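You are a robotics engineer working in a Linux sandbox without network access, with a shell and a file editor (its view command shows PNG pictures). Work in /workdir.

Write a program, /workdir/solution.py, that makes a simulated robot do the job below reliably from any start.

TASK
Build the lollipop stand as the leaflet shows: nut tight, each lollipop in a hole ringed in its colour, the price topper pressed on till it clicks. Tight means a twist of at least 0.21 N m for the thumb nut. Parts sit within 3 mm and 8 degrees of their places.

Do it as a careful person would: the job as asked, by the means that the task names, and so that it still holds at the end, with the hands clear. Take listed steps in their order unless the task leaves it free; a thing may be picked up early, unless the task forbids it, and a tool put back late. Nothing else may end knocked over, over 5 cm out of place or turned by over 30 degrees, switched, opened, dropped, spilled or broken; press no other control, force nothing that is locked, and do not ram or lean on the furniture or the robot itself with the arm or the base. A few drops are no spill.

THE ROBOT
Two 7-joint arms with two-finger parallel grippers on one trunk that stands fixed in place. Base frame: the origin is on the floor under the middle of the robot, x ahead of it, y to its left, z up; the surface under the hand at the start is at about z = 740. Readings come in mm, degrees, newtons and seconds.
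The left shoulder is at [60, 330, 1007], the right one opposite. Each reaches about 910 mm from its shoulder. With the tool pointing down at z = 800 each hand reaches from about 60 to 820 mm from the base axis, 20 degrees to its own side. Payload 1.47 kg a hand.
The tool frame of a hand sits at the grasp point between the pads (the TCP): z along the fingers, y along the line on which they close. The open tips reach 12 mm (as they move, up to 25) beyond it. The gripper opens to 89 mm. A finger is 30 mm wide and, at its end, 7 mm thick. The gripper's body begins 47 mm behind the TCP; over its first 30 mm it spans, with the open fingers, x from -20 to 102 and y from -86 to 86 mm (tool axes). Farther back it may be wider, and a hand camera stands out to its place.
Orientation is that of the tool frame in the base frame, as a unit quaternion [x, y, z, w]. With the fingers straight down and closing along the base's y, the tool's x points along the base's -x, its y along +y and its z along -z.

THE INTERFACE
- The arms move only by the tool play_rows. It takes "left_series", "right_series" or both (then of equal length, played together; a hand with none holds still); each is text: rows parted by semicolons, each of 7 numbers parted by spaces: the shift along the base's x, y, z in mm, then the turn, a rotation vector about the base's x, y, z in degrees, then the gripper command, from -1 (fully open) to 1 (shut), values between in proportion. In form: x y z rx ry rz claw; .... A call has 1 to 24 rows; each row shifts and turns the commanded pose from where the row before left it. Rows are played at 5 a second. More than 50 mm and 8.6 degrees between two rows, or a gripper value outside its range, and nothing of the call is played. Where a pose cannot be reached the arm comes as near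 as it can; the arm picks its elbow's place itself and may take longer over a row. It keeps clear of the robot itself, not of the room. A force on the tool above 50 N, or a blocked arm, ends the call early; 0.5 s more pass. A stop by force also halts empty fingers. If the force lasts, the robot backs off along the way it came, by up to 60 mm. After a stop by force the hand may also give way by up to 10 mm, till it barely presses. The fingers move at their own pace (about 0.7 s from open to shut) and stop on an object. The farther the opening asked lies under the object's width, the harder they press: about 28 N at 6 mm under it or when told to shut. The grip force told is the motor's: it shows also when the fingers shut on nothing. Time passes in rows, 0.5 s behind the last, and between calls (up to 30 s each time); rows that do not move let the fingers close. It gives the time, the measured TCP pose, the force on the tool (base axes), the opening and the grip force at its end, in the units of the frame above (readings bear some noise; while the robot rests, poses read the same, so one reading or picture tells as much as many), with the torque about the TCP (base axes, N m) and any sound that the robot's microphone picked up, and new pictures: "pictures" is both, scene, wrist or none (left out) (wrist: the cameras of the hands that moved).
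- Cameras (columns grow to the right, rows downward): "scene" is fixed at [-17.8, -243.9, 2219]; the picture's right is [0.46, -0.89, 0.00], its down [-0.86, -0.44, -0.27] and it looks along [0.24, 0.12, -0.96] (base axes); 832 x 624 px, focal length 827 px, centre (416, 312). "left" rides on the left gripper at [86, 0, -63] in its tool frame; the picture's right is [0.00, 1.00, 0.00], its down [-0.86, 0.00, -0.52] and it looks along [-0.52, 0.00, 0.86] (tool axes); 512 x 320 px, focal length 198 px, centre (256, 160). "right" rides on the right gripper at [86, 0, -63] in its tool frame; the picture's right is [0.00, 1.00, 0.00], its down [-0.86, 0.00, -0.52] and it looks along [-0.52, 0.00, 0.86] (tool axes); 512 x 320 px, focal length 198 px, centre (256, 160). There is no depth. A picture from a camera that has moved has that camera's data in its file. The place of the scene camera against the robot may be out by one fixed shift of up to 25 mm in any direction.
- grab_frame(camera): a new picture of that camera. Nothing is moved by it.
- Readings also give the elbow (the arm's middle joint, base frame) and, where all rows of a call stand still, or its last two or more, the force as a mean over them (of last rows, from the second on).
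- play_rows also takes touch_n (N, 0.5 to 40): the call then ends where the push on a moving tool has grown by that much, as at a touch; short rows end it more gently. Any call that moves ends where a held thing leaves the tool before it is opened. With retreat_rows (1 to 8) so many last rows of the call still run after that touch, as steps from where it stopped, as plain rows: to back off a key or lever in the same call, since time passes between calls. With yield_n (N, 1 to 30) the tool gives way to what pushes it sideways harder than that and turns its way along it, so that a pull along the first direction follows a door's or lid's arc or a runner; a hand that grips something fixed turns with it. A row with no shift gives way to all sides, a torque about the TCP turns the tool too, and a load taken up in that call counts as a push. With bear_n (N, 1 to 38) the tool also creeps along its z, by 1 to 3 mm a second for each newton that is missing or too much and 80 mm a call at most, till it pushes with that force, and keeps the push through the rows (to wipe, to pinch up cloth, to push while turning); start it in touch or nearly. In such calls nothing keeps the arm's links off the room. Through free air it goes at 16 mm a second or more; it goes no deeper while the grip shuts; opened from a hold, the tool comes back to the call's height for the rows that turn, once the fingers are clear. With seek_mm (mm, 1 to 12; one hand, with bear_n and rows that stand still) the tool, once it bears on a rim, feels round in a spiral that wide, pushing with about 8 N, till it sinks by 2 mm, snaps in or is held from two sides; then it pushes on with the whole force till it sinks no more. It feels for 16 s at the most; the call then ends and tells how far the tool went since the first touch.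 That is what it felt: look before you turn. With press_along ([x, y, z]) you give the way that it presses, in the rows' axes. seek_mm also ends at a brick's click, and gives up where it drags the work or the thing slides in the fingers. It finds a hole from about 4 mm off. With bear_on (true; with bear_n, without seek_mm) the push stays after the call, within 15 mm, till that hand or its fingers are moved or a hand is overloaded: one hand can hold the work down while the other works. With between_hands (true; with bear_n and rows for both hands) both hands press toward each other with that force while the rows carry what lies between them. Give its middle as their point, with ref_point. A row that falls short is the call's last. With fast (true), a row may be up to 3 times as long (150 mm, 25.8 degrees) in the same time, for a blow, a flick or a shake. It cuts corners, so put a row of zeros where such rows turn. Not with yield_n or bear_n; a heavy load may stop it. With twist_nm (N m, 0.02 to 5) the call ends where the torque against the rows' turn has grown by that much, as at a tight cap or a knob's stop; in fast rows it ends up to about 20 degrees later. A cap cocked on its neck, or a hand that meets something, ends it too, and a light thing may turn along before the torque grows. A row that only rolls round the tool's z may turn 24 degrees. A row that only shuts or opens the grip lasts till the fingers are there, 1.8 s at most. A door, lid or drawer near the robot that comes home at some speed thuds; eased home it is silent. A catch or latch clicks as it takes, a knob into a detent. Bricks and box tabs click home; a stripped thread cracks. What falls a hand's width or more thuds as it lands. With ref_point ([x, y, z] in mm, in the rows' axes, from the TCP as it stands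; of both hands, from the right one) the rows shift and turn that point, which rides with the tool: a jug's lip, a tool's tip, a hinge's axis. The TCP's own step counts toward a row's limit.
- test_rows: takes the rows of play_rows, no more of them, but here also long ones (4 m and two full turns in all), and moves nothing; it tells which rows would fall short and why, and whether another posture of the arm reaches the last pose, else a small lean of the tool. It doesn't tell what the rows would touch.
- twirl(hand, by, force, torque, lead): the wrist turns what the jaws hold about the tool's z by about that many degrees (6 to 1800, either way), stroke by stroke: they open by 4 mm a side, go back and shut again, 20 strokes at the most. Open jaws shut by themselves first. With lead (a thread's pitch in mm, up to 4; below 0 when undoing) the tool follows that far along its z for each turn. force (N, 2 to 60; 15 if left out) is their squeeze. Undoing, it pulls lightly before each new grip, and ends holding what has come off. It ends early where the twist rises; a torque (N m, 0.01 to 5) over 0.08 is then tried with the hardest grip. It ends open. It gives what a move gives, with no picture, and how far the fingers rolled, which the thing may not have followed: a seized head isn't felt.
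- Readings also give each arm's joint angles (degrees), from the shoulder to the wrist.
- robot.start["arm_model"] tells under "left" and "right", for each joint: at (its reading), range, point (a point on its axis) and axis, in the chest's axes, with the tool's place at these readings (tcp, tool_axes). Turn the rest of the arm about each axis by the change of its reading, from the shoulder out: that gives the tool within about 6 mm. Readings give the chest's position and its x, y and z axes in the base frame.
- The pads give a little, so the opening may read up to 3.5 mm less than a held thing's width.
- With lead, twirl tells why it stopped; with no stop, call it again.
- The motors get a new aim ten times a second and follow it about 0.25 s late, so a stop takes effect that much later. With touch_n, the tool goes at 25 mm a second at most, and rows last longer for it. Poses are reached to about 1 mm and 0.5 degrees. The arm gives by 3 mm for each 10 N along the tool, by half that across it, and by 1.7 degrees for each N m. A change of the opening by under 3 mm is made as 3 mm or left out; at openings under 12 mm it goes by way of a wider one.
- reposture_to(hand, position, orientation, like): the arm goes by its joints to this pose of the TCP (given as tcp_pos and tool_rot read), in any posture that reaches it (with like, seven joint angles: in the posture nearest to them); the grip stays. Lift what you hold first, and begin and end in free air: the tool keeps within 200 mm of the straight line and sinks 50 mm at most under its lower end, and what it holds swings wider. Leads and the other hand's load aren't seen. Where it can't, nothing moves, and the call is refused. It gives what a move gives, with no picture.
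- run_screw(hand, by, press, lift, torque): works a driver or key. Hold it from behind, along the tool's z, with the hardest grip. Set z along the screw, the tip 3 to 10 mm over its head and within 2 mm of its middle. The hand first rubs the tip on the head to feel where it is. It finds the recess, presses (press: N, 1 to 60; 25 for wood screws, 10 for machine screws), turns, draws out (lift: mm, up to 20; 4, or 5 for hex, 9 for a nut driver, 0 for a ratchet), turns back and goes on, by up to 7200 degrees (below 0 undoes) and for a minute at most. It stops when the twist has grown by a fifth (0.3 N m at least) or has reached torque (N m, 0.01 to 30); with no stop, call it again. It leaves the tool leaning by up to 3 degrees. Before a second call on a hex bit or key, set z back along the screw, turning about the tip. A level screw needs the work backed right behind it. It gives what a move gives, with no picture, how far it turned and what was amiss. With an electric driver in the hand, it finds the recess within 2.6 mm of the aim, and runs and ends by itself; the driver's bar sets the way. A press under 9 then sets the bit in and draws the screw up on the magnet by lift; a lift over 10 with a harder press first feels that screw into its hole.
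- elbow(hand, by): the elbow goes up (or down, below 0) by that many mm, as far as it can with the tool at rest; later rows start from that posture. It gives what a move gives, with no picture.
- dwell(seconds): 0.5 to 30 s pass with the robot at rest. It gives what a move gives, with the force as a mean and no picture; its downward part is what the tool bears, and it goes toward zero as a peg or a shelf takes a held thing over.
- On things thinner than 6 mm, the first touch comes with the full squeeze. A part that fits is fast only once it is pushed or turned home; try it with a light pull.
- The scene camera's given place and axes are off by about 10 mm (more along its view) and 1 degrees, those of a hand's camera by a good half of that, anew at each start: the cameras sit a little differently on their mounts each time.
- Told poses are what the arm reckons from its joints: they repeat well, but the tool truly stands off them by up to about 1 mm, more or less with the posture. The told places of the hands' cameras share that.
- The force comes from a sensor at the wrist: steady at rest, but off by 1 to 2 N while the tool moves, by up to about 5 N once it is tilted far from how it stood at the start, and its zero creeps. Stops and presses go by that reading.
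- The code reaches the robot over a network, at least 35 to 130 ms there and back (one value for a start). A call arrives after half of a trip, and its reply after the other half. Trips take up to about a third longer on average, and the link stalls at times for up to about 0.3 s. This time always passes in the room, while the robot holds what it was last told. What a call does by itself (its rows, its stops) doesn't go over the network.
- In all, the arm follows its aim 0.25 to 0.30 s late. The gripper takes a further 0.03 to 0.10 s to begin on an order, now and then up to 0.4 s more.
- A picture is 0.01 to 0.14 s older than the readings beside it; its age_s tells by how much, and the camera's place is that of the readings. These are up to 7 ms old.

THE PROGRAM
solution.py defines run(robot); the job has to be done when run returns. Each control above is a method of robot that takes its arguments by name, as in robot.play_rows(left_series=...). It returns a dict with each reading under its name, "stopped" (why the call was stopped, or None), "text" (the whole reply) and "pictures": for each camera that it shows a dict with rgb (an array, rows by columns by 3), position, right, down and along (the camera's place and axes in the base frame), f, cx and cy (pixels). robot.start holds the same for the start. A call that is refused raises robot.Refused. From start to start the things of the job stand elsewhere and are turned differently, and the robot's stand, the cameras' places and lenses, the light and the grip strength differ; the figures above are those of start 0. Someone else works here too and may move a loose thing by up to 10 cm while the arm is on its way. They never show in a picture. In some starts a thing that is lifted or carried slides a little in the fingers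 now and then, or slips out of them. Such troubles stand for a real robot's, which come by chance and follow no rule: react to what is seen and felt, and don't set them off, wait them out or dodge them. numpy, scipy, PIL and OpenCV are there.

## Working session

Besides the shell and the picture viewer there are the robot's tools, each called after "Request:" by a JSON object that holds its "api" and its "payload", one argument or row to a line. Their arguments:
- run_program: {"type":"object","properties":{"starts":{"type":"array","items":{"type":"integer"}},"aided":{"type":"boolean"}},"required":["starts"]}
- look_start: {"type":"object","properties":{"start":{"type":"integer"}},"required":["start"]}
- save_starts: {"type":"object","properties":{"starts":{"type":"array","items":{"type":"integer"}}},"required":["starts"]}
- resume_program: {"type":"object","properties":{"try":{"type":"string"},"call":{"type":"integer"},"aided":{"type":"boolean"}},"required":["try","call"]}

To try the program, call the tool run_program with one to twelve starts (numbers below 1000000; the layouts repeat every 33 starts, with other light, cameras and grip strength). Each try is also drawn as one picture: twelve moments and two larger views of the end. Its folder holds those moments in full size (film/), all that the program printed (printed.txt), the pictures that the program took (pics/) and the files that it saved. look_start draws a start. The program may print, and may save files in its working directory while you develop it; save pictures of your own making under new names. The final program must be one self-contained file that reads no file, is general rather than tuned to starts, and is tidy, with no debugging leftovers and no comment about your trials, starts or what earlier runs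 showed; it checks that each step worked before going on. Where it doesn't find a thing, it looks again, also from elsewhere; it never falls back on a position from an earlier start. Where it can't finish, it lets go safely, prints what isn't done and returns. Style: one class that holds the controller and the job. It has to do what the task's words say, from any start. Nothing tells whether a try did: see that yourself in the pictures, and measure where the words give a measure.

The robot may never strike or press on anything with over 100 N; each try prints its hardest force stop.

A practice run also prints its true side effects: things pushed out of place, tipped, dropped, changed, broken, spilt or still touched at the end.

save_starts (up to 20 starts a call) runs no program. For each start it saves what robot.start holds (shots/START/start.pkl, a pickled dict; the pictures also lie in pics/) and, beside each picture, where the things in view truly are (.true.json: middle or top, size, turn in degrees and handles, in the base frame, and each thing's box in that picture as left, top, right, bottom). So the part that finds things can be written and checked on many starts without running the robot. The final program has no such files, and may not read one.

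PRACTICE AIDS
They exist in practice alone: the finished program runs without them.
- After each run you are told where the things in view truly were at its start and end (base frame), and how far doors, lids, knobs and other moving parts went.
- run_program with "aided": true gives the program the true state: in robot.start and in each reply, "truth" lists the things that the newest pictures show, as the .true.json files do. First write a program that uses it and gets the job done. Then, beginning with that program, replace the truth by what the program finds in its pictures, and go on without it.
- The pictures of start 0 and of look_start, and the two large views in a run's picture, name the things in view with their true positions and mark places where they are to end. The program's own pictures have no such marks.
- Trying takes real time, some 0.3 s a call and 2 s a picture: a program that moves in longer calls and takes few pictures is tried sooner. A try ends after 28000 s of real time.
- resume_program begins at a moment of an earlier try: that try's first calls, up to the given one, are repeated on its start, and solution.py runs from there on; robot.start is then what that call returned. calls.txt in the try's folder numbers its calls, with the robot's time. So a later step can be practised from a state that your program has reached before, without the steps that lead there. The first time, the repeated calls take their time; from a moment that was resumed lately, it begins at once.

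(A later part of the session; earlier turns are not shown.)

```bash
cd /workdir && ls && ls dev bak src && cat build.sh && cat dev/patch_watch.py && echo ------- && cat dev/patch.py && wc -l src/*
```

```text
__pycache__
bak
build.sh
dev
lg
pics
runs
shots
solution.py
src
start0
tmp
bak:
solution_final_a.py
solution_final_b.py
solution_plain_031.py
src_031
src_038
src_0422
src_045
src_048
src_049
src_050
src_051
src_053
src_0600
src_2130

dev:
__pycache__
base.py
exp.py
kin.py
lab.py
old_motion.py
patch.py
patch_watch.py
plan.py
resume.txt
shim.py
vis.py

src:
a_geometry.py
b_models.py
c_vision.py
d_detect.py
e_planning.py
m_motion.py
n_seeing.py
o_handling.py
p_job.py
#!/bin/bash
# build.sh [dev]: joins the sources into solution.py; with 'dev', adds the logging shim
cd /workdir; cat src/*.py > solution.py
[ "$1" = dev ] && echo "exec(open('/workdir/dev/shim.py').read())" >> solution.py
python -m py_compile solution.py && wc -l solution.py
_play = StandBuilder.play
def _watch(s, paths, *a, **k):
    import inspect
    if s.stack:
        things = [(t.kind + ('*' if i >= len(s.loose) else ''), solid_of([t])) for i, t in enumerate(s.loose + s.built()) if i >= len(s.loose) or t.kind in FIXTURES]
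        names = np.concatenate([[n] * len(b) for n, b in things]); solid = np.concatenate([b for n, b in things])
        who = [f.function for f in inspect.stack(0)[1:8] if f.function not in ('move', 'shift', 'g', 'grip', 'settle')][:2]
        for h, path in paths.items():
            poses = s.steps(h, path, 14, 6)
            if len(poses) < 2: continue
            room = [clearance(p, s.opening(h), solid) for p in poses]
            i = int(np.argmin(room))
            if room[i] < 8:
                n = min(set(names), key=lambda n: clearance(poses[i], s.opening(h), solid[names == n]))
                s.note('TIGHT', s.n + 1, '/'.join(who), h, n, '%.1f' % room[i], f'{i + 1}/{len(poses)}', 'ends %.1f %.1f' % (clearance(s.aim[h], s.opening(h), solid), room[-1]))
    return _play(s, paths, *a, **k)
StandBuilder.play = _watch
-------
_play = StandBuilder.play
def _watch(s, paths, *a, **k):
    import inspect
    if s.stack:
        things = [(t.kind + ('*' if i >= len(s.loose) else ''), solid_of([t])) for i, t in enumerate(s.loose + s.built()) if i >= len(s.loose) or t.kind in FIXTURES]
        names = np.concatenate([[n] * len(b) for n, b in things]); solid = np.concatenate([b for n, b in things])
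        who = [f.function for f in inspect.stack(0)[1:8] if f.function not in ('move', 'shift', 'g', 'grip', 'settle')][:2]
        for h, path in paths.items():
            poses = s.steps(h, path, 14, 6)
            if len(poses) < 2: continue
            room = [clearance(p, s.opening(h), solid) for p in poses]
            i = int(np.argmin(room))
            if room[i] < 8:
                n = min(set(names), key=lambda n: clearance(poses[i], s.opening(h), solid[names == n]))
                s.note('TIGHT', s.n + 1, '/'.join(who), h, n, '%.1f' % room[i], f'{i + 1}/{len(poses)}', 'ends %.1f %.1f' % (clearance(s.aim[h], s.opening(h), solid), room[-1]))
    return _play(s, paths, *a, **k)
StandBuilder.play = _watch
def _b2(s):
    foot = s.stack[0]
    g = best_grasp({'left': s.arms['left']}, stud_grasps(foot.place), s.solid(foot)); h = g.hand
    s.back_off(h); s.take_on_post(g, 'stud')
    print(s.pose(h)[0], s.state[h + '_ft_force'])
    for k in range(9):
        s.shift(h, 3 * UP, step=1.5, rest=3)
        print(3 * k + 3, s.pose(h)[0], s.state[h + '_ft_force'], s.opening(h))
        if s.pose(h)[0][2] > g.pose[0][2] + 8 or s.state[h + '_ft_force'][2] < -24: break
    s.shift(h, -(3 * k + 3) * UP, step=1.5, rest=2); print(s.pose(h)[0], s.state[h + '_ft_force'])
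    s.release(h, 18); s.shift(h, 75 * UP, step=15)
StandBuilder.build = _b2
   161 src/a_geometry.py
   199 src/b_models.py
   208 src/c_vision.py
   279 src/d_detect.py
   407 src/e_planning.py
   256 src/m_motion.py
   178 src/n_seeing.py
   194 src/o_handling.py
   485 src/p_job.py
  2367 total
```

```bash
cd /workdir && cp dev/patch_watch.py dev/patch.py && cat src/o_handling.py && cat dev/shim.py && cat dev/resume.txt
```

```text
    # -------------------------------------------------------------- handling

    def holding(self, hand):
        return self.opening(hand) > self.held[hand].width - 3

    def check_load(self, hand):
        held = self.held[hand]
        if held is not None and not self.holding(hand):
            self.held[hand] = None
            raise Setback(f"the {held.kind} has slipped out of the {hand} hand")

    def pinch(self, hand, width, **options):
        """Closes the fingers, and tells whether they have something of this width between them."""
        self.grip(hand, width - 10, **options)
        return width - 2.5 < self.opening(hand) < width + 2.5

    def stirred(self, thing, view):
        """A lollipop close by a lying thing that a view shows to have rolled from its place, or None."""
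        for other in self.loose if thing.kind in LYING else ():
            if other is not thing and other.kind in COLOURS and distance(other, thing) < 60:
                before = [t for t in self.loose + self.built()
                          if t.kind not in FIXTURES and norm(t.place - view.place) < norm(other.place - view.place)]
                head = fit([altered(other, views=[behind(view, before)], slack=vec(30, 30, 1, 0.02, 0.02, 0.02))], (8, 4, 2))
                if head.sighted >= 16 and (head.support < 0.25 or norm(head.place - other.place) > 7):
                    return other
        return None

    def approach(self, thing, grasp):
        """Brings a hand over a thing for a last look, and gives the thing as it shows; None if it or a neighbour has moved."""
        hand, hover = grasp.hand, raised(grasp.pose, HOVER)
        self.park(OTHER[hand])
        self.gap[hand] = max(grasp.opening, 44 * (clearance(hover, 44, self.solid()) > 8))
        self.travel(hand, hover, grasp.pose, look=True)
        view = self.view(hand)
        seen = refit(thing, [view])
        doubted = thing if seen is None or norm(seen.place - thing.place) > 8 else self.stirred(thing, view)
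        if doubted is not None:
            found = self.look_closer(hand, doubted)
            if found is None:
                raise self.mishap(hand, grasp.pose, f"the {doubted.kind} is not where it was")
            if norm(found.place - doubted.place) > 4 or norm(found.rot[:, 2] - doubted.rot[:, 2]) > 0.1:
                return None
            self.loose = [doubted if t is found else t for t in self.loose]
            seen = found if doubted is thing else seen
            self.gap[hand] = grasp.opening
            self.travel(hand, hover, grasp.pose)
        if self.gap[hand] != grasp.opening:
            self.grip(hand, grasp.opening)
        return altered(seen, place=thing.place) if norm(seen.place - thing.place) < 2.5 else seen

    def pick(self, thing, grasp):
        """Takes a thing off the table, unless it turns out to lie otherwise. Tells whether it did."""
        hand, seen = grasp.hand, self.approach(thing, grasp)
        if seen is None:
            return False
        spin = turn(rotvec(seen.rot @ thing.rot.T) * UP) if thing.kind in LYING else np.eye(3)
        pose = (seen.place - thing.place) * vec(1, 1, 0) + thing.place + spin @ (grasp.pose[0] - thing.place), spin @ grasp.pose[1]
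        if descent_room(pose, grasp.opening, grasp.width, self.solid(thing)) < 0.1:
            pose = grasp.pose
        if thing.kind in LYING and not on_socket(thing):
            pose = shying(pose, grasp, seen, [t for t in self.loose if t is not thing] + self.built())
        if not self.descend(hand, pose):
            raise self.mishap(hand, pose, f"the fingers met something on their way to the {thing.kind}")
        if not self.pinch(hand, grasp.width):
            raise self.mishap(hand, pose, f"the fingers did not close on the {thing.kind}")
        self.loose = [t for t in self.loose if t is not thing]
        self.take(hand, seen, grasp.width)
        self.lift(hand)
        return True

    def descend(self, hand, pose):
        """Brings an open hand down to a grasp's pose, making up for how far it stands off its aim. Tells whether it got there."""
        self.move(hand, raised(pose, 32))
        drift = (pose[0] - self.pose(hand)[0]) * vec(0.7, 0.7, 0)
        touched = self.shift(hand, drift + (pose[0][2] - self.aim[hand][0][2]) * UP, step=5, touch_n=5)
        short = self.pose(hand)[0][2] - pose[0][2]
        if not touched and short > 1:
            self.shift(hand, -0.8 * min(short, 3) * UP, touch_n=5)
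        return self.pose(hand)[0][2] < pose[0][2] + 3

    def take(self, hand, thing, width):
        """Notes how a thing sits between the fingers that have just closed on it, which centre it and line up its stem."""
        place, rot = compose(inverse(self.pose(hand)), pose_of(thing))
        if abs(rot[1, 2]) < 0.65:
            place = place * vec(1, 0, 1)
            if thing.kind == "topper" or width < HEAD:
                rot = swing(rot[:, 2], unit(rot[:, 2] * vec(1, 0, 1))) @ rot
        self.held[hand] = altered(thing, place=place, rot=rot, width=width, views=[])

    def lift(self, hand):
        """Lifts what a hand has taken, drawing it out first if it lies under the stand's rim."""
        body, axis = solid_of([self.carried(hand)]), self.stack[0].place
        under = RIM + 6 - (norm(body[:, :2] - axis[:2]) - body[:, 3]).min()
        if len(self.stack) > 2 and under > 0 and body[:, 2].min() < TABLE + 30:
            self.shift(hand, 4 * UP)
            self.shift(hand, under * unit((self.aim[hand][0] - axis) * vec(1, 1, 0)), step=10)
        self.shift(hand, 12 * UP, step=6)
        self.shift(hand, (HOVER - 12) * UP, step=25)
        self.check_load(hand)

    def release(self, hand, gap):
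        self.held[hand] = None
        self.grip(hand, gap)

    def lay_down(self, hand, users=()):
        """Lays what a hand holds on a free part of the table that the users' hands reach well."""
        held = self.held[hand]
        gap = min(held.width + 18, 50)
        solid = np.r_[self.solid(), solid_of(self.vacated)]
        right, left = np.clip(self.sides + vec(160, -160), -480, 640)
        region = vec(max(self.edge + 60, 330), right), vec(700, left)
        pose = free_spot(self.arms, hand, users or [hand], held, self.pose(hand), gap, solid, self.stack[0].place, region)
        if pose is None:
            raise Setback(f"there is no room to lay the {held.kind} down")
        self.travel(hand, raised(pose, HOVER), pose)
        self.move(hand, raised(pose, 14), step=25)
        self.move(hand, above(raised(pose, -30), [min(gap, held.width)], TABLE - 6), step=3, touch_n=2.5)
        self.check_load(hand)
        self.loose.append(at_rest(self.carried(hand)))
        self.release(hand, gap)
        self.shift(hand, HOVER * UP, step=25)

    def relocate(self, thing, users):
        """Moves a thing to where it is easier to take; if no hand gets at it, moves a neighbour or the stand out of the way."""
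        near = [t for t in self.loose if t.kind not in FIXTURES and distance(t, thing) < 50]
        for leeway, other in product((0, 1.2), sorted(near, key=lambda t: (t is not thing, distance(t, thing)))):
            grasp = best_grasp(self.arms, all_grasps(other), self.solid(other) - vec(0, 0, 0, leeway))
            if grasp is not None:
                if self.pick(other, grasp):
                    self.vacated.append(other)
                    self.lay_down(grasp.hand, users)
                return
        if len(self.stack) < 3 or thing.place[2] > TABLE + 40 or distance(thing, self.stack[2]) > 65:
            raise Setback(f"no hand can take the {thing.kind}")
        self.slide_stand(thing)

    def slide_stand(self, thing):
        """Pushes the stand, which is too heavy to lift, away from a thing that it keeps the hands from."""
        def sequel(hand, push):
            poses = [(push.pose[0] + share * push.shift, push.pose[1]) for share in np.linspace(0, 1, 12)]
            room = min(clearance(pose, push.opening, others) for pose in poses)
            return reach_costs(self.arms[hand], poses[-1:], others, HOVER)[0] + tightness(room), None
        others = solid_of(self.loose)
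        push = best_grasp(self.arms, stand_pushes(self.stack[0].place, thing, self.loose, self.edge), self.solid(), sequel, 30)
        if push is None:
            raise Setback(f"the stand keeps the hands from the {thing.kind}")
        hand, play = push.hand, 12 * unit(push.shift)
        self.park(OTHER[hand])
        self.gap[hand] = push.opening
        self.travel(hand, raised(push.pose, HOVER), push.pose, look=True)
        self.check_stand(hand)
        if not self.descend(hand, push.pose):
            raise self.mishap(hand, push.pose, "the fingers met something on their way to the stand")
        self.sighted.clear()
        blocked = self.shift(hand, push.shift + play, step=5, touch_n=22)
        self.shift(hand, -2 * play, step=8)
        if blocked:
            raise self.mishap(hand, push.pose, "the stand does not slide")
        for part in self.stack:
            part.place = part.place + push.shift
        self.shift(hand, HOVER * UP, step=25)
        self.sight_stand(hand)

    def hand_over(self, giver, lean, taking):
        """Passes a lollipop or the topper to the other hand, which takes it by its upper end."""
        taker, held = OTHER[giver], self.held[giver]
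        giving = meeting(self.arms, giver, held, taking, self.solid(), self.edge)
        if giving is None:
            raise Setback("the hands find no place to meet")
        self.travel(giver, giving)
        width, opening, standoff = (SIGN_WIDTH, 30, 60) if held.kind == "topper" else (2 * HEAD, 45, 45)
        self.gap[taker] = opening
        expected = pose_of(self.carried(giver))
        self.travel(taker, backed(compose(expected, taking), standoff), compose(expected, taking))
        self.play({h: [self.aim[h]] for h in HANDS}, look=True)
        self.check_load(giver)
        slack = vec(3, 3, 5, 3, 3, 5) if held.kind == "topper" else vec(3, 3, 5, 0.02, 0.02, 0.02)
        seen = fit([altered(held, place=0 * UP, rot=np.eye(3), slack=slack,
                            views=[in_frame(self.view(h), *expected) for h in HANDS])], (10, 6, 3, 2))
        if seen.support < 0.3:
            raise Setback(f"the {held.kind} does not sit in the {giver} hand as it should")
        pose = compose(compose(expected, pose_of(seen)), taking)
        self.move(taker, backed(pose, standoff - 10))
        self.shift(taker, pose[0] - self.pose(taker)[0], step=5, touch_n=4)
        if norm(self.pose(taker)[0] - pose[0]) > 4 or not self.pinch(taker, width):
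            self.grip(taker, opening)
            self.move(taker, backed(self.aim[taker], standoff))
            raise Setback(f"the {taker} hand did not get hold of the {held.kind}")
        self.held[taker] = altered(put(held, axial_grip(held.kind, lean)), width=width)
        self.release(giver, held.width + 22)
        self.move(giver, backed(self.aim[giver], 60), step=20)
        self.check_load(taker)
        self.park(giver)
# dev only: logs calls, records views and snapshots; resumes from /workdir/dev/resume.txt
import re as _re, pickle as _pk, time as _tm, traceback as _tb, os as _os, sys as _sys
np.set_printoptions(precision=1, suppress=True, linewidth=200)
_B = StandBuilder
def _slim(t):
    return None if t is None else {k: v for k, v in vars(t).items() if k in ('kind', 'place', 'rot', 'width', 'support', 'stick', 'tries', 'seen_by')}
def _fat(d):
    return None if d is None else altered(make_thing(d['kind'], d['place'], d['rot']), **{k: v for k, v in d.items() if k not in ('kind',)})
class StandBuilder(_B):
    def __init__(s, robot):
        s.n = 0; s.lg = open('log.txt', 'w', buffering=1); s.vf = open('views.pkl', 'wb'); s.pic = {}; s.depth = 0
        snap = None
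        if 'arm_model' not in robot.start or robot.start.get('t', 0) > 1:
            f = open('/workdir/dev/resume.txt').read().split()
            snap = _pk.load(open(f'/workdir/runs/{f[0]}/snap{int(f[1]):04d}.pkl', 'rb'))
            for k in ('arm_model', 'chest position', 'chest axes'): robot.start.setdefault(k, snap['start'][k])
        s.start0 = {k: robot.start[k] for k in ('arm_model', 'chest position', 'chest axes')}
        super().__init__(robot)
        if snap:
            s.n = snap['n']
            for k, v in snap['plain'].items(): setattr(s, k, v)
            s.sounds = ''
            s.loose = [_fat(t) for t in snap['loose']]; s.stack = [_fat(t) for t in snap['stack']]
            s.planted = set(snap['planted']); s.held = {k: _fat(t) for k, t in snap['held'].items()}
            s.references = []
            for d, vs in snap['references']:
                t = _fat(d); t.views = [_load_view(v, s) for v in vs]; s.references.append(t)
    def note(s, *a): print(*a, file=s.lg)
    def snap(s):
        skip = ('robot', 'state', 'arms', 'vacated', 'loose', 'stack', 'planted', 'held', 'references', 'n', 'lg', 'vf', 'pic', 'start0', 'depth')
        _pk.dump(dict(n=s.n, start=s.start0, plain={k: v for k, v in vars(s).items() if k not in skip},
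                      loose=[_slim(t) for t in s.loose], stack=[_slim(t) for t in s.stack], planted={k: _slim(s.standing(k)) for k in s.planted},
                      held={k: _slim(t) for k, t in s.held.items()},
                      references=[(_slim(t), [v.rec for v in t.views]) for t in s.references]), open(f'snap{s.n:04d}.pkl', 'wb'))
    def call(s, control, **o):
        try: r = super().call(control, **o)
        except Setback as e:
            s.note('REFUSED', control, str(e)[:300], {k: str(v)[:200] for k, v in o.items()}); raise
        s.n += 1
        if control == 'test_rows':
            if 'fall short' in r['text']: s.note('  %4d test' % s.n, r['text'][:200])
            return r
        for h in (r.get('pictures') or {}): s.pic[h] = s.n
        hs = [h for h in HANDS if h + '_series' in o or o.get('hand') == h]
        extra = [l for l in r['text'].split('\n') if not l.startswith(('left_', 'right_', 'chest', 't:', 'left joints', 'right joints', 'pictures'))]
        opt = ' '.join(f'{k}={v}' for k, v in o.items() if not k.endswith('_series') and k not in ('pictures', 'hand', 'position', 'orientation', 'like'))
        rows = max([o[k].count(';') + 1 for k in o if k.endswith('_series')] + [0])
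        s.note('  %4d %6.1f' % (s.n, r.get('t', 0)), '' if control == 'play_rows' else control, f'r{rows}', opt, '[pic]' if r.get('pictures') else '',
               *[f"{h[0]} {s.state[h + '_tcp_pos']} g{s.opening(h)} F{s.state[h + '_ft_force']}{(' M' + str(s.state[h + '_moment'])) if len(o) > 2 else ''} J{np.round(s.state[h + '_joint angles']).astype(int).tolist()} e{s.state[h + '_elbow'][2]:.0f}".replace(', ', ',') for h in hs],
               _re.sub('the force on the tool changed[^|]*', 'TOUCH', ' | '.join(extra))[:400] if extra else '')
        return r
    def view(s, hand):
        v = super().view(hand); p = s.state['pictures'][hand]
        _os.makedirs('v', exist_ok=True); _f = _os.path.abspath(f'v/{s.pic.get(hand, s.n):03d}_{hand}.png')
        if not _os.path.exists(_f): cv2.imwrite(_f, v.rgb[..., ::-1])
        v.rec = dict(file=_f, n=s.pic.get(hand, s.n), hand=hand, tool=v.tool, gap=s.opening(hand), mount=s.mounts[hand].copy(),
                     balance=s.balance.get(hand), held=_slim(s.held[hand]), pic={k: p[k] for k in ('position', 'right', 'down', 'along', 'f', 'cx', 'cy')})
        _pk.dump(v.rec, s.vf); s.vf.flush()
        return v
def _load_view(rec, s):
    v = make_view(dict(rec['pic'], rgb=cv2.imread(rec['file'].replace('/pics/','/v/'))[..., ::-1]), rec['hand'], rec['tool'], rec['gap'], s.mounts[rec['hand']])
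    find_tones(v, s.balance[rec['hand']]); v.rec = rec
    return v
def _brief(a):
    if isinstance(a, SimpleNamespace):
        if hasattr(a, 'kind'): return f'{a.kind}{a.place}' + (f' az{azimuth(a.rot[:, 2]):.0f} el{np.degrees(np.arcsin(a.rot[2, 2])):.0f}' if a.kind in LYING else f' yaw{azimuth(a.rot[:, 0]):.1f}') + f' s{a.support:.2f}'
        if hasattr(a, 'opening'): return f'grasp({getattr(a, "hand", "")} {a.pose[0]} lean{split_rotation(a.pose[1])[0]} yaw{split_rotation(a.pose[1])[1]:.0f} o{a.opening} w{a.width} c{a.cost:.1f})'
    if isinstance(a, tuple) and len(a) == 2 and np.shape(a[1]) == (3, 3): return f'pose({a[0]} lean{split_rotation(a[1])[0]} yaw{split_rotation(a[1])[1]:.0f})'
    if isinstance(a, (list, tuple)): return '(' + ','.join(_brief(x) for x in a[:5]) + ')' if not (a and hasattr(a[0], 'rgb')) else f'{len(a)}views'
    if callable(a) or isinstance(a, dict): return '.'
    return str(np.round(a, 1)) if isinstance(a, (float, np.ndarray)) else str(a)
def _trace(name, top=False, after=None):
    f = getattr(StandBuilder, name, None)
    if f is None: return
    def g(s, *a, **k):
        if top and not any(s.held.values()): s.snap()
        s.note('#' * (1 + s.depth), name, *[_brief(x) for x in a], f'@{s.n}'); s.depth += 1; t0 = _tm.process_time()
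        try: r = f(s, *a, **k)
        except Setback as e:
            if not getattr(e, 'told', 0): s.note('!! SETBACK', e); e.told = 1; print(f'[{s.n} {name}]', end=' ')
            raise
        finally: s.depth -= 1
        if after: s.note('   =>', name, after(s, r, *a), 'cpu%.1f' % (_tm.process_time() - t0))
        return r
    setattr(StandBuilder, name, g)
for _n in ('thread', 'plant', 'crown', 'free_hands'): _trace(_n, True)
for _n in ('pick', 'hand_over', 'relocate', 'lay_down', 'lower', 'screw', 'tighten', 'slide_stand'): _trace(_n, after=lambda s, r, *a: [_brief(t) for t in s.held.values() if t is not None])
_trace('survey', True, lambda s, r: f'missing {s.missing()} planted {len(s.planted)} mounts {s.mounts}\n      ' + '\n      '.join(_brief(t) + f' st{t.stick:.2f}' for t in s.stack[:1] + s.loose))
_trace('sight_stand', after=lambda s, r, h: f'{_brief(s.stack[0])} {_brief(s.gauges())} {s.mounts[h]}')
_trace('look_closer', after=lambda s, r, *a: _brief(r))
_trace('find_socket', after=lambda s, r, h, *a: f'{s.held[h].place}')
_trace('check_stand', after=lambda s, r, *a: _brief(s.gauges()[-1]))
_trace('aim_stick', after=lambda s, r, h, *a: f'hole {a[0]} tip {s.held[h].place + STICK * s.held[h].rot[:, 2]} head {s.held[h].place}')
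if _os.path.exists('/workdir/dev/patch.py'): exec(open('/workdir/dev/patch.py').read())
def run(robot):
    b = StandBuilder(robot)
    try: b.build()
    except Exception: print(_tb.format_exc()[-900:]); b.note(_tb.format_exc())
    b.snap(); print('calls', b.n, 't', b.state['t'], 'cpu %.0f' % _tm.process_time(), 'stack', len(b.stack), 'planted', len(b.planted), 'tight', b.tight)
053_start211 250
```

```bash
cd /workdir && cat src/p_job.py
```

```text
    # ------------------------------------------------------------ the column

    def lying(self, kind):
        things = [t for t in self.loose if t.kind == kind]
        if not things:
            raise Setback(f"no {kind} is to be seen")
        return things

    def holes(self, colour):
        """The free holes ringed in a colour: each as its tier's place in the stack and its ring's number."""
        return [(k, n) for k, part in enumerate(self.stack) for n, ring in enumerate(RINGS.get(part.kind, ()))
                if ring[0] == colour and (k, n) not in self.planted]

    def standing(self, hole):
        """A lollipop as it stands in a hole."""
        colour = RINGS[self.stack[hole[0]].kind][hole[1]][0]
        return make_thing(colour, self.hole_place(hole) + (STICK - HOLE_DEPTH) * UP, DOWN)

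    def hole_place(self, hole):
        part = self.stack[hole[0]]
        return part.place + part.rot @ RINGS[part.kind][hole[1]][1]

    def finished_solid(self):
        """The stand as it will be."""
        foot = self.stack[0]
        parts = [make_thing(kind, foot.place + seat * UP, foot.rot) for kind, seat, _ in COLUMN]
        return solid_of([foot, *parts, *(make_thing(colour, p.place + p.rot @ at + (STICK - HOLE_DEPTH) * UP, DOWN)
                                         for p in parts for colour, at in RINGS.get(p.kind, ()))])

    def crowding(self):
        """The loose parts that the finished stand would cover or keep the hands from."""
        axis, stand = self.stack[0].place, self.finished_solid()
        fixed = solid_of([t for t in self.loose if t.kind in FIXTURES])
        for thing in self.loose:
            near = norm(solid_of([thing])[:, :2] - axis[:2]).min()
            if thing.kind not in (*FIXTURES, "large tier") and near < 190:
                if near < 104 or best_grasp(self.arms, all_grasps(thing), np.r_[stand, fixed], limit=4) is None:
                    yield thing

    def make_room(self):
        """Moves aside what lies too near the foot, while the hands can still get at it."""
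        for _ in range(8):
            thing = next((t for t in self.crowding() if best_grasp(self.arms, all_grasps(t), self.solid(t))), None)
            if thing is None:
                return
            self.relocate(thing, HANDS if thing.kind in LYING else ["left"])

    def plan_threading(self, kind, seat, leans):
        """The best part of a kind, with a grasp that brings it onto the post; and the hands that reach the post."""
        foot, yaws = self.stack[0], np.arange(0, 360, 10)
        solid = solid_of(self.loose + self.stack[1:]) if leans[0] else self.solid()
        costs = {(h, lean): delivery_costs(self.arms[h], [upright_grip(kind, foot.place + seat * UP, yaw, lean) for yaw in yaws],
                                           50, solid, POST_TOP + 15 - seat) + 0.5 * (h not in self.sighted)
                 for h in HANDS for lean in leans}

        def sequel_for(thing):
            def sequel(hand, grasp):
                spins = yaws - grasp.yaw
                if kind in RINGS:
                    spins = azimuth(foot.rot[:, 0]) - azimuth(thing.rot[:, 0]) + np.arange(0, 360, 90)
                dear = costs[hand, grasp.lean][np.round((grasp.yaw + spins) / 10).astype(int) % len(yaws)]
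                dear = dear + np.abs(wrap(spins)) / 300
                return dear.min(), spins[dear.argmin()]
            return sequel
        plans = [(best_grasp(self.arms, upright_grasps(t, leans), self.solid(t), sequel_for(t)), t) for t in self.lying(kind)]
        able = [h for h in HANDS if any(np.isfinite(costs[h, lean]).any() for lean in leans)]
        return *min(plans, key=lambda plan: plan[0].cost if plan[0] else np.inf), able

    def thread(self, kind, seat, leans):
        """Brings a part down the post onto its seat."""
        self.sight_stand("left")
        if kind == "large tier":
            self.make_room()
        for _ in range(7):
            grasp, thing, able = self.plan_threading(kind, seat, leans)
            if not able:
                raise Setback("no hand reaches the post")
            if grasp is None:
                self.relocate(thing, able[:1])
            elif grasp.hand not in self.sighted:
                self.sight_stand(grasp.hand)
            elif self.pick(thing, grasp):
                break
        else:
            raise Setback(f"no hand can bring the {kind} to the post")
        hand = grasp.hand
        yaw = azimuth(self.carried(hand).rot[:, 0]) + grasp.plan
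        if kind in RINGS:
            yaw += wrap(azimuth(self.stack[0].rot[:, 0]) - yaw, 90)
        self.travel(hand, self.on_post(hand, POST_TOP + 15, yaw), look=True)
        self.check_stand(hand)
        self.lower(hand, seat, yaw)
        self.stack.append(make_thing(kind, self.stack[0].place + seat * UP, turn(azimuth(self.carried(hand).rot[:, 0]) * UP)))
        if kind == "nut" and self.holding(hand):
            self.screw(hand)
        else:
            self.release(hand, 50)
        self.leave_post(hand)

    def leave_post(self, hand):
        self.shift(hand, (TABLE + POST_TOP + 45 - self.aim[hand][0][2]) * UP, step=25, look=True)
        self.check_stand(hand)

    def on_post(self, hand, height, yaw):
        """The tool's pose that holds its part upright on the post's axis."""
        return compose((self.stack[0].place + height * UP, turn(yaw * UP)), inverse(pose_of(self.held[hand])))

    def check_stand(self, hand):
        """Checks the stand's place by a hand's newest picture, as far as its load leaves the stand in sight."""
        gauge = self.gauges()[-1]
        seen = fit([altered(gauge, views=[self.view_past_load(hand)])], (8, 4, 2, 1.5))
        if seen.sighted >= 40 and (seen.support < 0.3 or norm(seen.place - gauge.place) > 5):
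            raise Setback("the stand is not where it was")

    def lower(self, hand, seat, yaw):
        """Lowers a held part over the stud and along the post till it bears on its seat, or slips down to it."""
        held, twists, stalls = self.held[hand], [7, -7, 14, -14, 22, -22, 30, -30, 38, -38, 45], 0
        end = seat + 7 * (held.kind == "nut")
        self.settle(hand, self.on_post(hand, POST_TOP + 3, yaw), held.place)
        self.check_load(hand)
        while self.holding(hand):
            height = self.height(hand)
            if height < end - 9:
                raise Setback(f"the {held.kind} met no seat")
            if stalls == 3 or norm((self.carried(hand).place - self.stack[0].place)[:2]) > 11:
                raise Setback(f"the {held.kind} does not go down the post")
            goal, step = next((goal, step) for goal, step in ((POST_TOP - 8, 2), (max(TAPER[1], end + 6), 5),
                                                              (max(TAPER[0], end + 6), 3), (end + 6, 5), (end - 12, 2))
                              if goal < height - 2)
            if not self.shift(hand, (goal - height) * UP, step=step, touch_n=4) or not self.holding(hand):
                continue
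            height = self.height(hand)
            if height < end + 2.5:
                return
            self.move(hand, rest=3, bear_n=5, seek_mm=4 + 2 * stalls if height > POST_TOP - 6 else 2, press_along=[0, 0, -1])
            if self.height(hand) < height - 2:
                stalls = 0
            elif height < min(end + 12, POST_TOP - 8):
                return
            elif held.kind in RINGS and TAPER[0] < height < TAPER[1] and twists:
                self.shift(hand, (TAPER[1] - height) * UP, step=5)
                self.settle(hand, self.on_post(hand, TAPER[1], yaw + twists.pop(0)), held.place)
            else:
                stalls += 1
                self.shift(hand, 4 * UP)
                self.settle(hand, self.on_post(hand, height + 4, yaw), held.place)

    def height(self, hand):
        """How high over the table a hand has its load."""
        return self.carried(hand).place[2] - TABLE

    def screw(self, hand):
        """Turns the nut between the fingers down the thread till it is tight."""
        self.held[hand] = None
        for _ in range(6):
            stopped = self.call("twirl", hand=hand, by=1080, force=20, torque=TIGHT, lead=PITCH)["stopped"]
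            self.aim[hand], self.gap[hand] = self.pose(hand), self.opening(hand)
            if stopped and "torque asked for" in stopped:
                self.tight = True
                return
        raise Setback("the nut does not come tight")

    def tighten(self):
        """Takes hold again of a nut that sits loose on the stud, and tightens it."""
        nut = altered(self.stack[-1], place=self.stack[-1].place + 5 * UP)
        grasp = best_grasp(self.arms, upright_grasps(nut, (0,)), solid_of(self.loose + self.stack[:-2]))
        if grasp is None:
            raise Setback("no hand reaches the nut")
        if grasp.hand not in self.sighted:
            return self.sight_stand(grasp.hand)
        self.park(OTHER[grasp.hand])
        self.gap[grasp.hand] = grasp.opening
        self.travel(grasp.hand, raised(grasp.pose, HOVER), look=True)
        self.check_stand(grasp.hand)
        self.settle(grasp.hand, raised(grasp.pose, 25))
        if self.shift(grasp.hand, -25 * UP, step=5, touch_n=4) or not self.pinch(grasp.hand, grasp.width):
            raise self.mishap(grasp.hand, grasp.pose, "the fingers did not close on the nut")
        self.screw(grasp.hand)
        self.leave_post(grasp.hand)

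    # --------------------------------------------------------- the lollipops

    def plan_passing(self, kind, targets):
        """The best thing of a kind, with a grasp from which it can be stood at one of the targets.

        The targets are places for the thing, by a key each. A thing that lies has to pass to the other hand.
        With no grasp, the thing given is one that has to be moved first."""
        solid, ends = self.solid(), {}
        yaws = np.arange(0, 360, 15) if kind in COLOURS else azimuth(self.stack[0].rot[:, 0]) + np.arange(0, 360, 90)
        for hand in HANDS:
            for lean in STANDING_LEANS:
                options = [(key, (place - rot @ axial_grip(kind, lean)[0], rot))
                           for key, place in targets.items() for rot in (tool_axes(yaw, lean) for yaw in yaws)]
                costs = delivery_costs(self.arms[hand], [pose for _, pose in options], 36, solid, 50)
                if kind in COLOURS:
                    mouths = np.array([self.hole_place(hole) for hole, _ in options])
                    costs += blindness([raised(pose, HOLE_DEPTH + 8) for _, pose in options], mouths, solid)
                    over_post = [raised(pose, TABLE + POST_TOP + 105 - pose[0][2]) for _, pose in options]
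                    costs += 3 * np.isinf(reach_costs(self.arms[hand], over_post, solid))
                ends[hand, lean] = costs.min() + abs(lean + 5) / 15 + 0.5 * (hand not in self.sighted), options[costs.argmin()]
        if all(np.isinf(cost) for cost, _ in ends.values()):
            fallen = [t for t in self.loose if t.kind in COLOURS and t.place[2] > TABLE + 40]
            if not fallen:
                raise Setback(f"no hand has room to stand the {kind} in its place")
            return None, min(fallen, key=lambda t: norm(t.place - self.stack[0].place))

        def sequel_for(thing):
            def sequel(hand, grasp):
                if on_socket(thing):
                    cost, (key, pose) = ends[hand, grasp.lean]
                    return cost, (hand, grasp.lean, None, key, pose)
                giving, best = compose(inverse(pose_of(thing)), grasp.pose), (np.inf, None)
                for lean in STANDING_LEANS:
                    cost, (key, pose) = ends[OTHER[hand], lean]
                    for taking in taking_poses(kind, giving, lean) if cost < best[0] else ():
                        total = cost + tightness(passing_room(giving, grasp.width + 22, taking), 15, 5)
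                        best = min(best, (total, (OTHER[hand], lean, taking, key, pose)), key=lambda entry: entry[0])
                return best
            return sequel
        best = None, self.lying(kind)[0]
        for thing in self.lying(kind):
            grasps = stick_grasps if kind in COLOURS else sign_grasps if on_socket(thing) else socket_grasps
            grasp = best_grasp(self.arms, grasps(thing), self.solid(thing), sequel_for(thing), best[0].cost if best[0] else np.inf)
            best = (grasp, thing) if grasp else best
        return best

    def fetch(self, kind, targets):
        """Gets a lollipop or the topper into the hand that is to stand it. Gives the hand, the target's key and the pose."""
        for _ in range(8):
            grasp, thing = self.plan_passing(kind, targets())
            if grasp is None:
                self.relocate(thing, HANDS)
                continue
            hand, lean, taking, key, pose = grasp.plan
            if hand not in self.sighted:
                self.sight_stand(hand)
            elif self.pick(thing, grasp):
                if hand != grasp.hand:
                    self.hand_over(grasp.hand, lean, taking)
                return hand, key, pose
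        raise Setback(f"no hand can bring the {kind} to the stand")

    def plant(self, colour):
        """Stands a lollipop in a free hole of its colour."""
        hand, hole, pose = self.fetch(colour, lambda: {hole: self.standing(hole).place for hole in self.holes(colour)})
        self.held[hand].slack = HEAD_SLACK
        self.travel(hand, raised(pose, HOLE_DEPTH + 30), look=True)
        toward = unit(pose[1][:, 0] * vec(1, 1, 0))
        for offset in (0, 0, -1.2, 1.2, 0, -2.4, 2.4, 0):
            views = [self.view_past_load(hand)]
            self.aim_stick(hand, self.find_ring(hole, views), pose[1])
            if self.insert(hand, self.find_ring(hole, views + [self.view_past_load(hand)]) + offset * toward, pose[1]):
                break
        else:
            raise self.mishap(hand, pose, f"the {colour} lollipop does not go into its hole")
        self.release(hand, 38)
        self.shift(hand, 45 * UP, step=15, look=True)
        self.planted.add(hole)
        if shows(self.standing(hole), [self.view(hand)], 0.35) is False:
            raise Setback(f"the {colour} lollipop does not stand in its hole")

    def find_ring(self, hole, views):
        """The place of a hole, by its ring in some views."""
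        lollipop = self.standing(hole)
        ring = fit([altered(lollipop, place=self.hole_place(hole), rot=np.eye(3), parts=[spot(lollipop.kind, 9.25, 0)],
                            solid=beads(0 * UP), slack=ROUND, views=views)], (7, 4, 2, 1.5))
        if ring.support < 0.4:
            raise Setback(f"the {lollipop.kind} ring is not where it was")
        return ring.place

    def insert(self, hand, mouth, rot):
        """Lowers the held stick into a hole, and tells whether it bears on the bottom.

        If it meets the tier's top instead, that tells just how far it stands out from the hand, and it is lifted again."""
        tip, pose = self.stick_pose(hand, mouth, rot)
        self.move(hand, raised(pose, 13), step=12)
        self.settle(hand, raised(pose, 7), tip)
        touched = self.shift(hand, -(HOLE_DEPTH + 14) * UP, step=2.5, touch_n=3)
        self.check_load(hand)
        depth, held = pose[0][2] - self.pose(hand)[0][2], self.held[hand]
        if touched and depth > 7:
            return True
        held.slack = FELT_SLACK if touched else HEAD_SLACK
        if touched:
            held.place = held.place - (depth + 1) * held.rot[:, 2]
        self.shift(hand, (max(depth, 0) + 26) * UP, step=10, look=True)
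        return False

    def aim_stick(self, hand, mouth, rot):
        """Holds a lollipop's tip before plain wood beside a hole, where it shows best, and measures how it points.

        Its head may have slid back between the fingers."""
        view, held, solid = self.view(hand), self.held[hand], self.solid()
        tip, (_, upright) = self.stick_pose(hand, mouth, rot)
        sight = unit(upright @ (CAMERA - tip))
        spots = mouth + np.concatenate([away * heading(np.arange(0, 360, 20.0)) for away in (18, 24)])
        patch = slab(14, 8, 0, 3)[:, :3] @ turn(azimuth(sight) * UP).T - 3 * unit(sight * vec(1, 1, 0))
        tips = spots + 18 / sight[2] * sight
        poses = [(place - upright @ tip, upright) for place in tips]
        axis = self.stack[0].place[:2]
        overhang = norm((spots[:, None] + patch)[..., :2] - axis).max(1) - norm(mouth[:2] - axis) - 9
        costs = 30 * (1 - shown([view], "wood", spots[:, None] + patch).mean(1)) + np.maximum(overhang, 0) / 2
        costs += norm(tips - mouth) / 15 + blindness(poses, tips, solid)
        costs += tightness(self.room_at(hand, poses, solid, cKDTree(solid[:, :3])), 10, 4)
        if np.isfinite(costs.min()):
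            self.move(hand, poses[costs.argmin()], step=15, look=True)
        view = self.view(hand)
        view = in_frame(view, *view.tool)
        heads = [fit([altered(held, place=held.place - slid * held.rot[:, 2], views=[view])], (6, 3, 2, 1.5))
                 for slid in held.slack[2] * vec(0, -1.5, 1.5, 3, 4.5)]
        head = max(heads, key=lambda t: t.support - norm(t.place - held.place) / 70).place
        way, clarity = held_stick(view, head, held.rot[:, 2])
        self.held[hand] = put(held, (head, frame(way, EX) if clarity > 0.2 else held.rot))
        if norm(rot @ self.held[hand].rot[:, 2] + UP) > 0.25:
            raise Setback(f"the {held.kind} lollipop sits askew in the fingers")

    def stick_pose(self, hand, target, rot):
        """A held stick's tip in the tool frame, and the tool's pose, near some axes, that stands it upright at a target."""
        held = self.held[hand]
        tip, rot = held.place + STICK * held.rot[:, 2], swing(rot @ held.rot[:, 2], -UP) @ rot
        return tip, (target - rot @ tip, rot)

    # ------------------------------------------------------------ the topper

    def crown(self):
        """Presses the price topper onto the stud till it clicks.

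        It first sets the socket's rim on the stud, to feel how far the socket stands out from the hand."""
        hand, _, (place, rot) = self.fetch("topper", lambda: {"stud": self.stack[0].place + STUD * UP})
        self.travel(hand, raised((place, rot), 45), look=True)
        self.check_stand(hand)
        view = self.view(hand)
        self.find_socket(hand, view)
        self.touch_stud(hand, rot, 8 * rot[:, 1], 10)
        self.held[hand].place = self.held[hand].place + (POST_TOP - self.height(hand)) * UP @ rot
        self.find_socket(hand, view)
        self.sounds = ""
        for reach in (4, 7, 10):
            self.shift(hand, (POST_TOP + 4 - self.height(hand)) * UP, step=5)
            self.touch_stud(hand, rot, 0 * UP, 4)
            self.move(hand, rest=8, bear_n=8, press_along=[0, 0, -1])
            if self.height(hand) > POST_TOP - 4:
                self.move(hand, rest=3, bear_n=8, seek_mm=reach, press_along=[0, 0, -1])
            if self.height(hand) < POST_TOP - 4:
                break
        else:
            raise Setback("the topper does not go onto the stud")
        self.press_home(hand)
        self.stack.append(put(self.held[hand], (self.stack[0].place + STUD * UP, self.carried(hand).rot)))
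        self.release(hand, 30)
        self.shift(hand, 60 * UP, step=15)

    def find_socket(self, hand, view):
        """Measures in a view how far the held topper's socket lies off the tool's axis."""
        held = self.held[hand]
        socket = fit([altered(held, parts=held.parts[:1], views=[in_frame(view, *view.tool)],
                              slack=vec(4, 0.5, 0.02, 0.02, 0.02, 0.02))], (6, 4, 2, 1.5))
        if socket.support < 0.3:
            raise Setback("the topper sits askew in the fingers")
        self.held[hand] = put(held, pose_of(socket))

    def touch_stud(self, hand, rot, aside, height):
        """Lowers the topper, from a height over the stud and so far aside of it, till it touches."""
        socket = self.held[hand].place
        self.settle(hand, (self.stack[0].place + (POST_TOP + height) * UP + aside - rot @ socket, rot), socket)
        touched = self.shift(hand, -(height + 12) * UP, step=2, touch_n=3)
        self.check_load(hand)
        if not touched:
            raise Setback("the topper does not meet the stud")

    def press_home(self, hand):
        """Presses ever harder on the topper till it snaps; failing that, tries with a light pull whether it is fast."""
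        for force in (16, 24, 32, 38, 38):
            if "snap" in self.sounds:
                break
            self.move(hand, rest=10, bear_n=force, press_along=[0, 0, -1])
        height = self.height(hand)
        self.move(hand, rest=6, bear_n=1, press_along=[0, 0, -1])
        if "snap" not in self.sounds:
            self.shift(hand, 8 * UP, step=1, touch_n=3)
            if self.height(hand) > height + 2:
                raise Setback("the topper does not click")

    # --------------------------------------------------------------- the job

    def back_off(self, hand):
        """Takes a hand straight up from whatever it was at."""
        if self.held[hand] is None:
            self.grip(hand, max(self.gap[hand], min(self.opening(hand) + 15, 50)))
        place = self.aim[hand][0]
        near = self.stack and norm(place[:2] - self.stack[0].place[:2]) < 130
        clear = TABLE + (POST_TOP + (105 if self.held[hand] is not None else 70) if near else 110)
        if place[2] < clear:
            self.shift(hand, (clear - place[2]) * UP, step=20)

    def free_hands(self):
        """Lays down what the hands hold, and parks them."""
        for hand in HANDS:
            self.back_off(hand)
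        for hand in sorted(HANDS, key=lambda h: self.held[h] is not None):
            if self.held[hand] is not None:
                self.lay_down(hand)
            self.park(hand)

    def review(self):
        """Frees the hands and takes a fresh look at everything."""
        self.free_hands()
        self.survey()
        self.reviewed = True

    def persist(self, done, step, *arguments):
        """Works at a step till it is done, with a review after each setback."""
        setbacks, troubled = 0, False
        while troubled or not done():
            try:
                if troubled:
                    self.review()
                    troubled = False
                else:
                    self.reviewed = False
                    step(*arguments)
                    setbacks, self.vacated = 0, []
            except TROUBLES as trouble:
                print(f"Setback: {trouble}.")
                setbacks, troubled = setbacks + 1, True
                if setbacks > PATIENCE:
                    raise

    def undone(self):
        """What is still to do."""
        tasks = [f"put the {kind} on the post" for kind, _, _ in COLUMN[max(len(self.stack) - 1, 0):]]
        tasks += ["tighten the nut"] * (not self.tight)
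        for colour in COLOURS:
            count = COUNTS[colour] - sum(t.kind == colour for t in self.built())
            tasks += [f"stand {count} {colour} lollipop(s)"] * (count > 0)
        return tasks + ["press the topper on"] * (len(self.stack) < len(COLUMN) + 2)

    def work(self):
        """Does the leaflet's steps in their order, and looks the stand over after each tier's lollipops and at the end."""
        self.persist(lambda: self.stack, self.find_foot)
        for count, part in enumerate(COLUMN, 2):
            self.persist(lambda: len(self.stack) >= count, self.thread, *part)
        self.persist(lambda: self.tight, self.tighten)
        self.fill(("red", "green"))
        self.fill(COLOURS)
        self.persist(lambda: len(self.stack) > len(COLUMN) + 1, self.crown)
        self.fill(COLOURS)

    def fill(self, colours):
        """Stands lollipops of some colours, in this order, till a review shows one in each of their holes."""
        def wanted():
            return [colour for colour in colours if self.holes(colour)]
        for _ in range(4):
            self.persist(lambda: not wanted(), lambda: self.plant(wanted()[0]))
            self.persist(lambda: self.reviewed, self.review)
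            if not wanted():
                return
        raise Setback("the lollipops do not stay in their holes")

    def find_foot(self):
        self.survey()
        if not self.stack:
            raise Setback("the stand's foot is not to be seen")

    def let_go(self):
        """Sets a load that found no better place down gently, right below its hand."""
        for hand in HANDS:
            if self.held[hand] is not None:
                self.shift(hand, (TABLE - self.aim[hand][0][2]) * UP, step=5, touch_n=2.5)
                self.release(hand, 50)
                self.back_off(hand)

    def build(self):
        """Does the job, leaves the hands empty and clear, and tells what is not done."""
        for stage in (self.work, self.free_hands, self.let_go):
            try:
                stage()
            except TROUBLES as trouble:
                print(f"Stopping: {trouble}.")
        print("Not done: " + "; ".join(self.undone()) + "." if self.undone() else "The stand is built.")


def run(robot):
    StandBuilder(robot).build()
```

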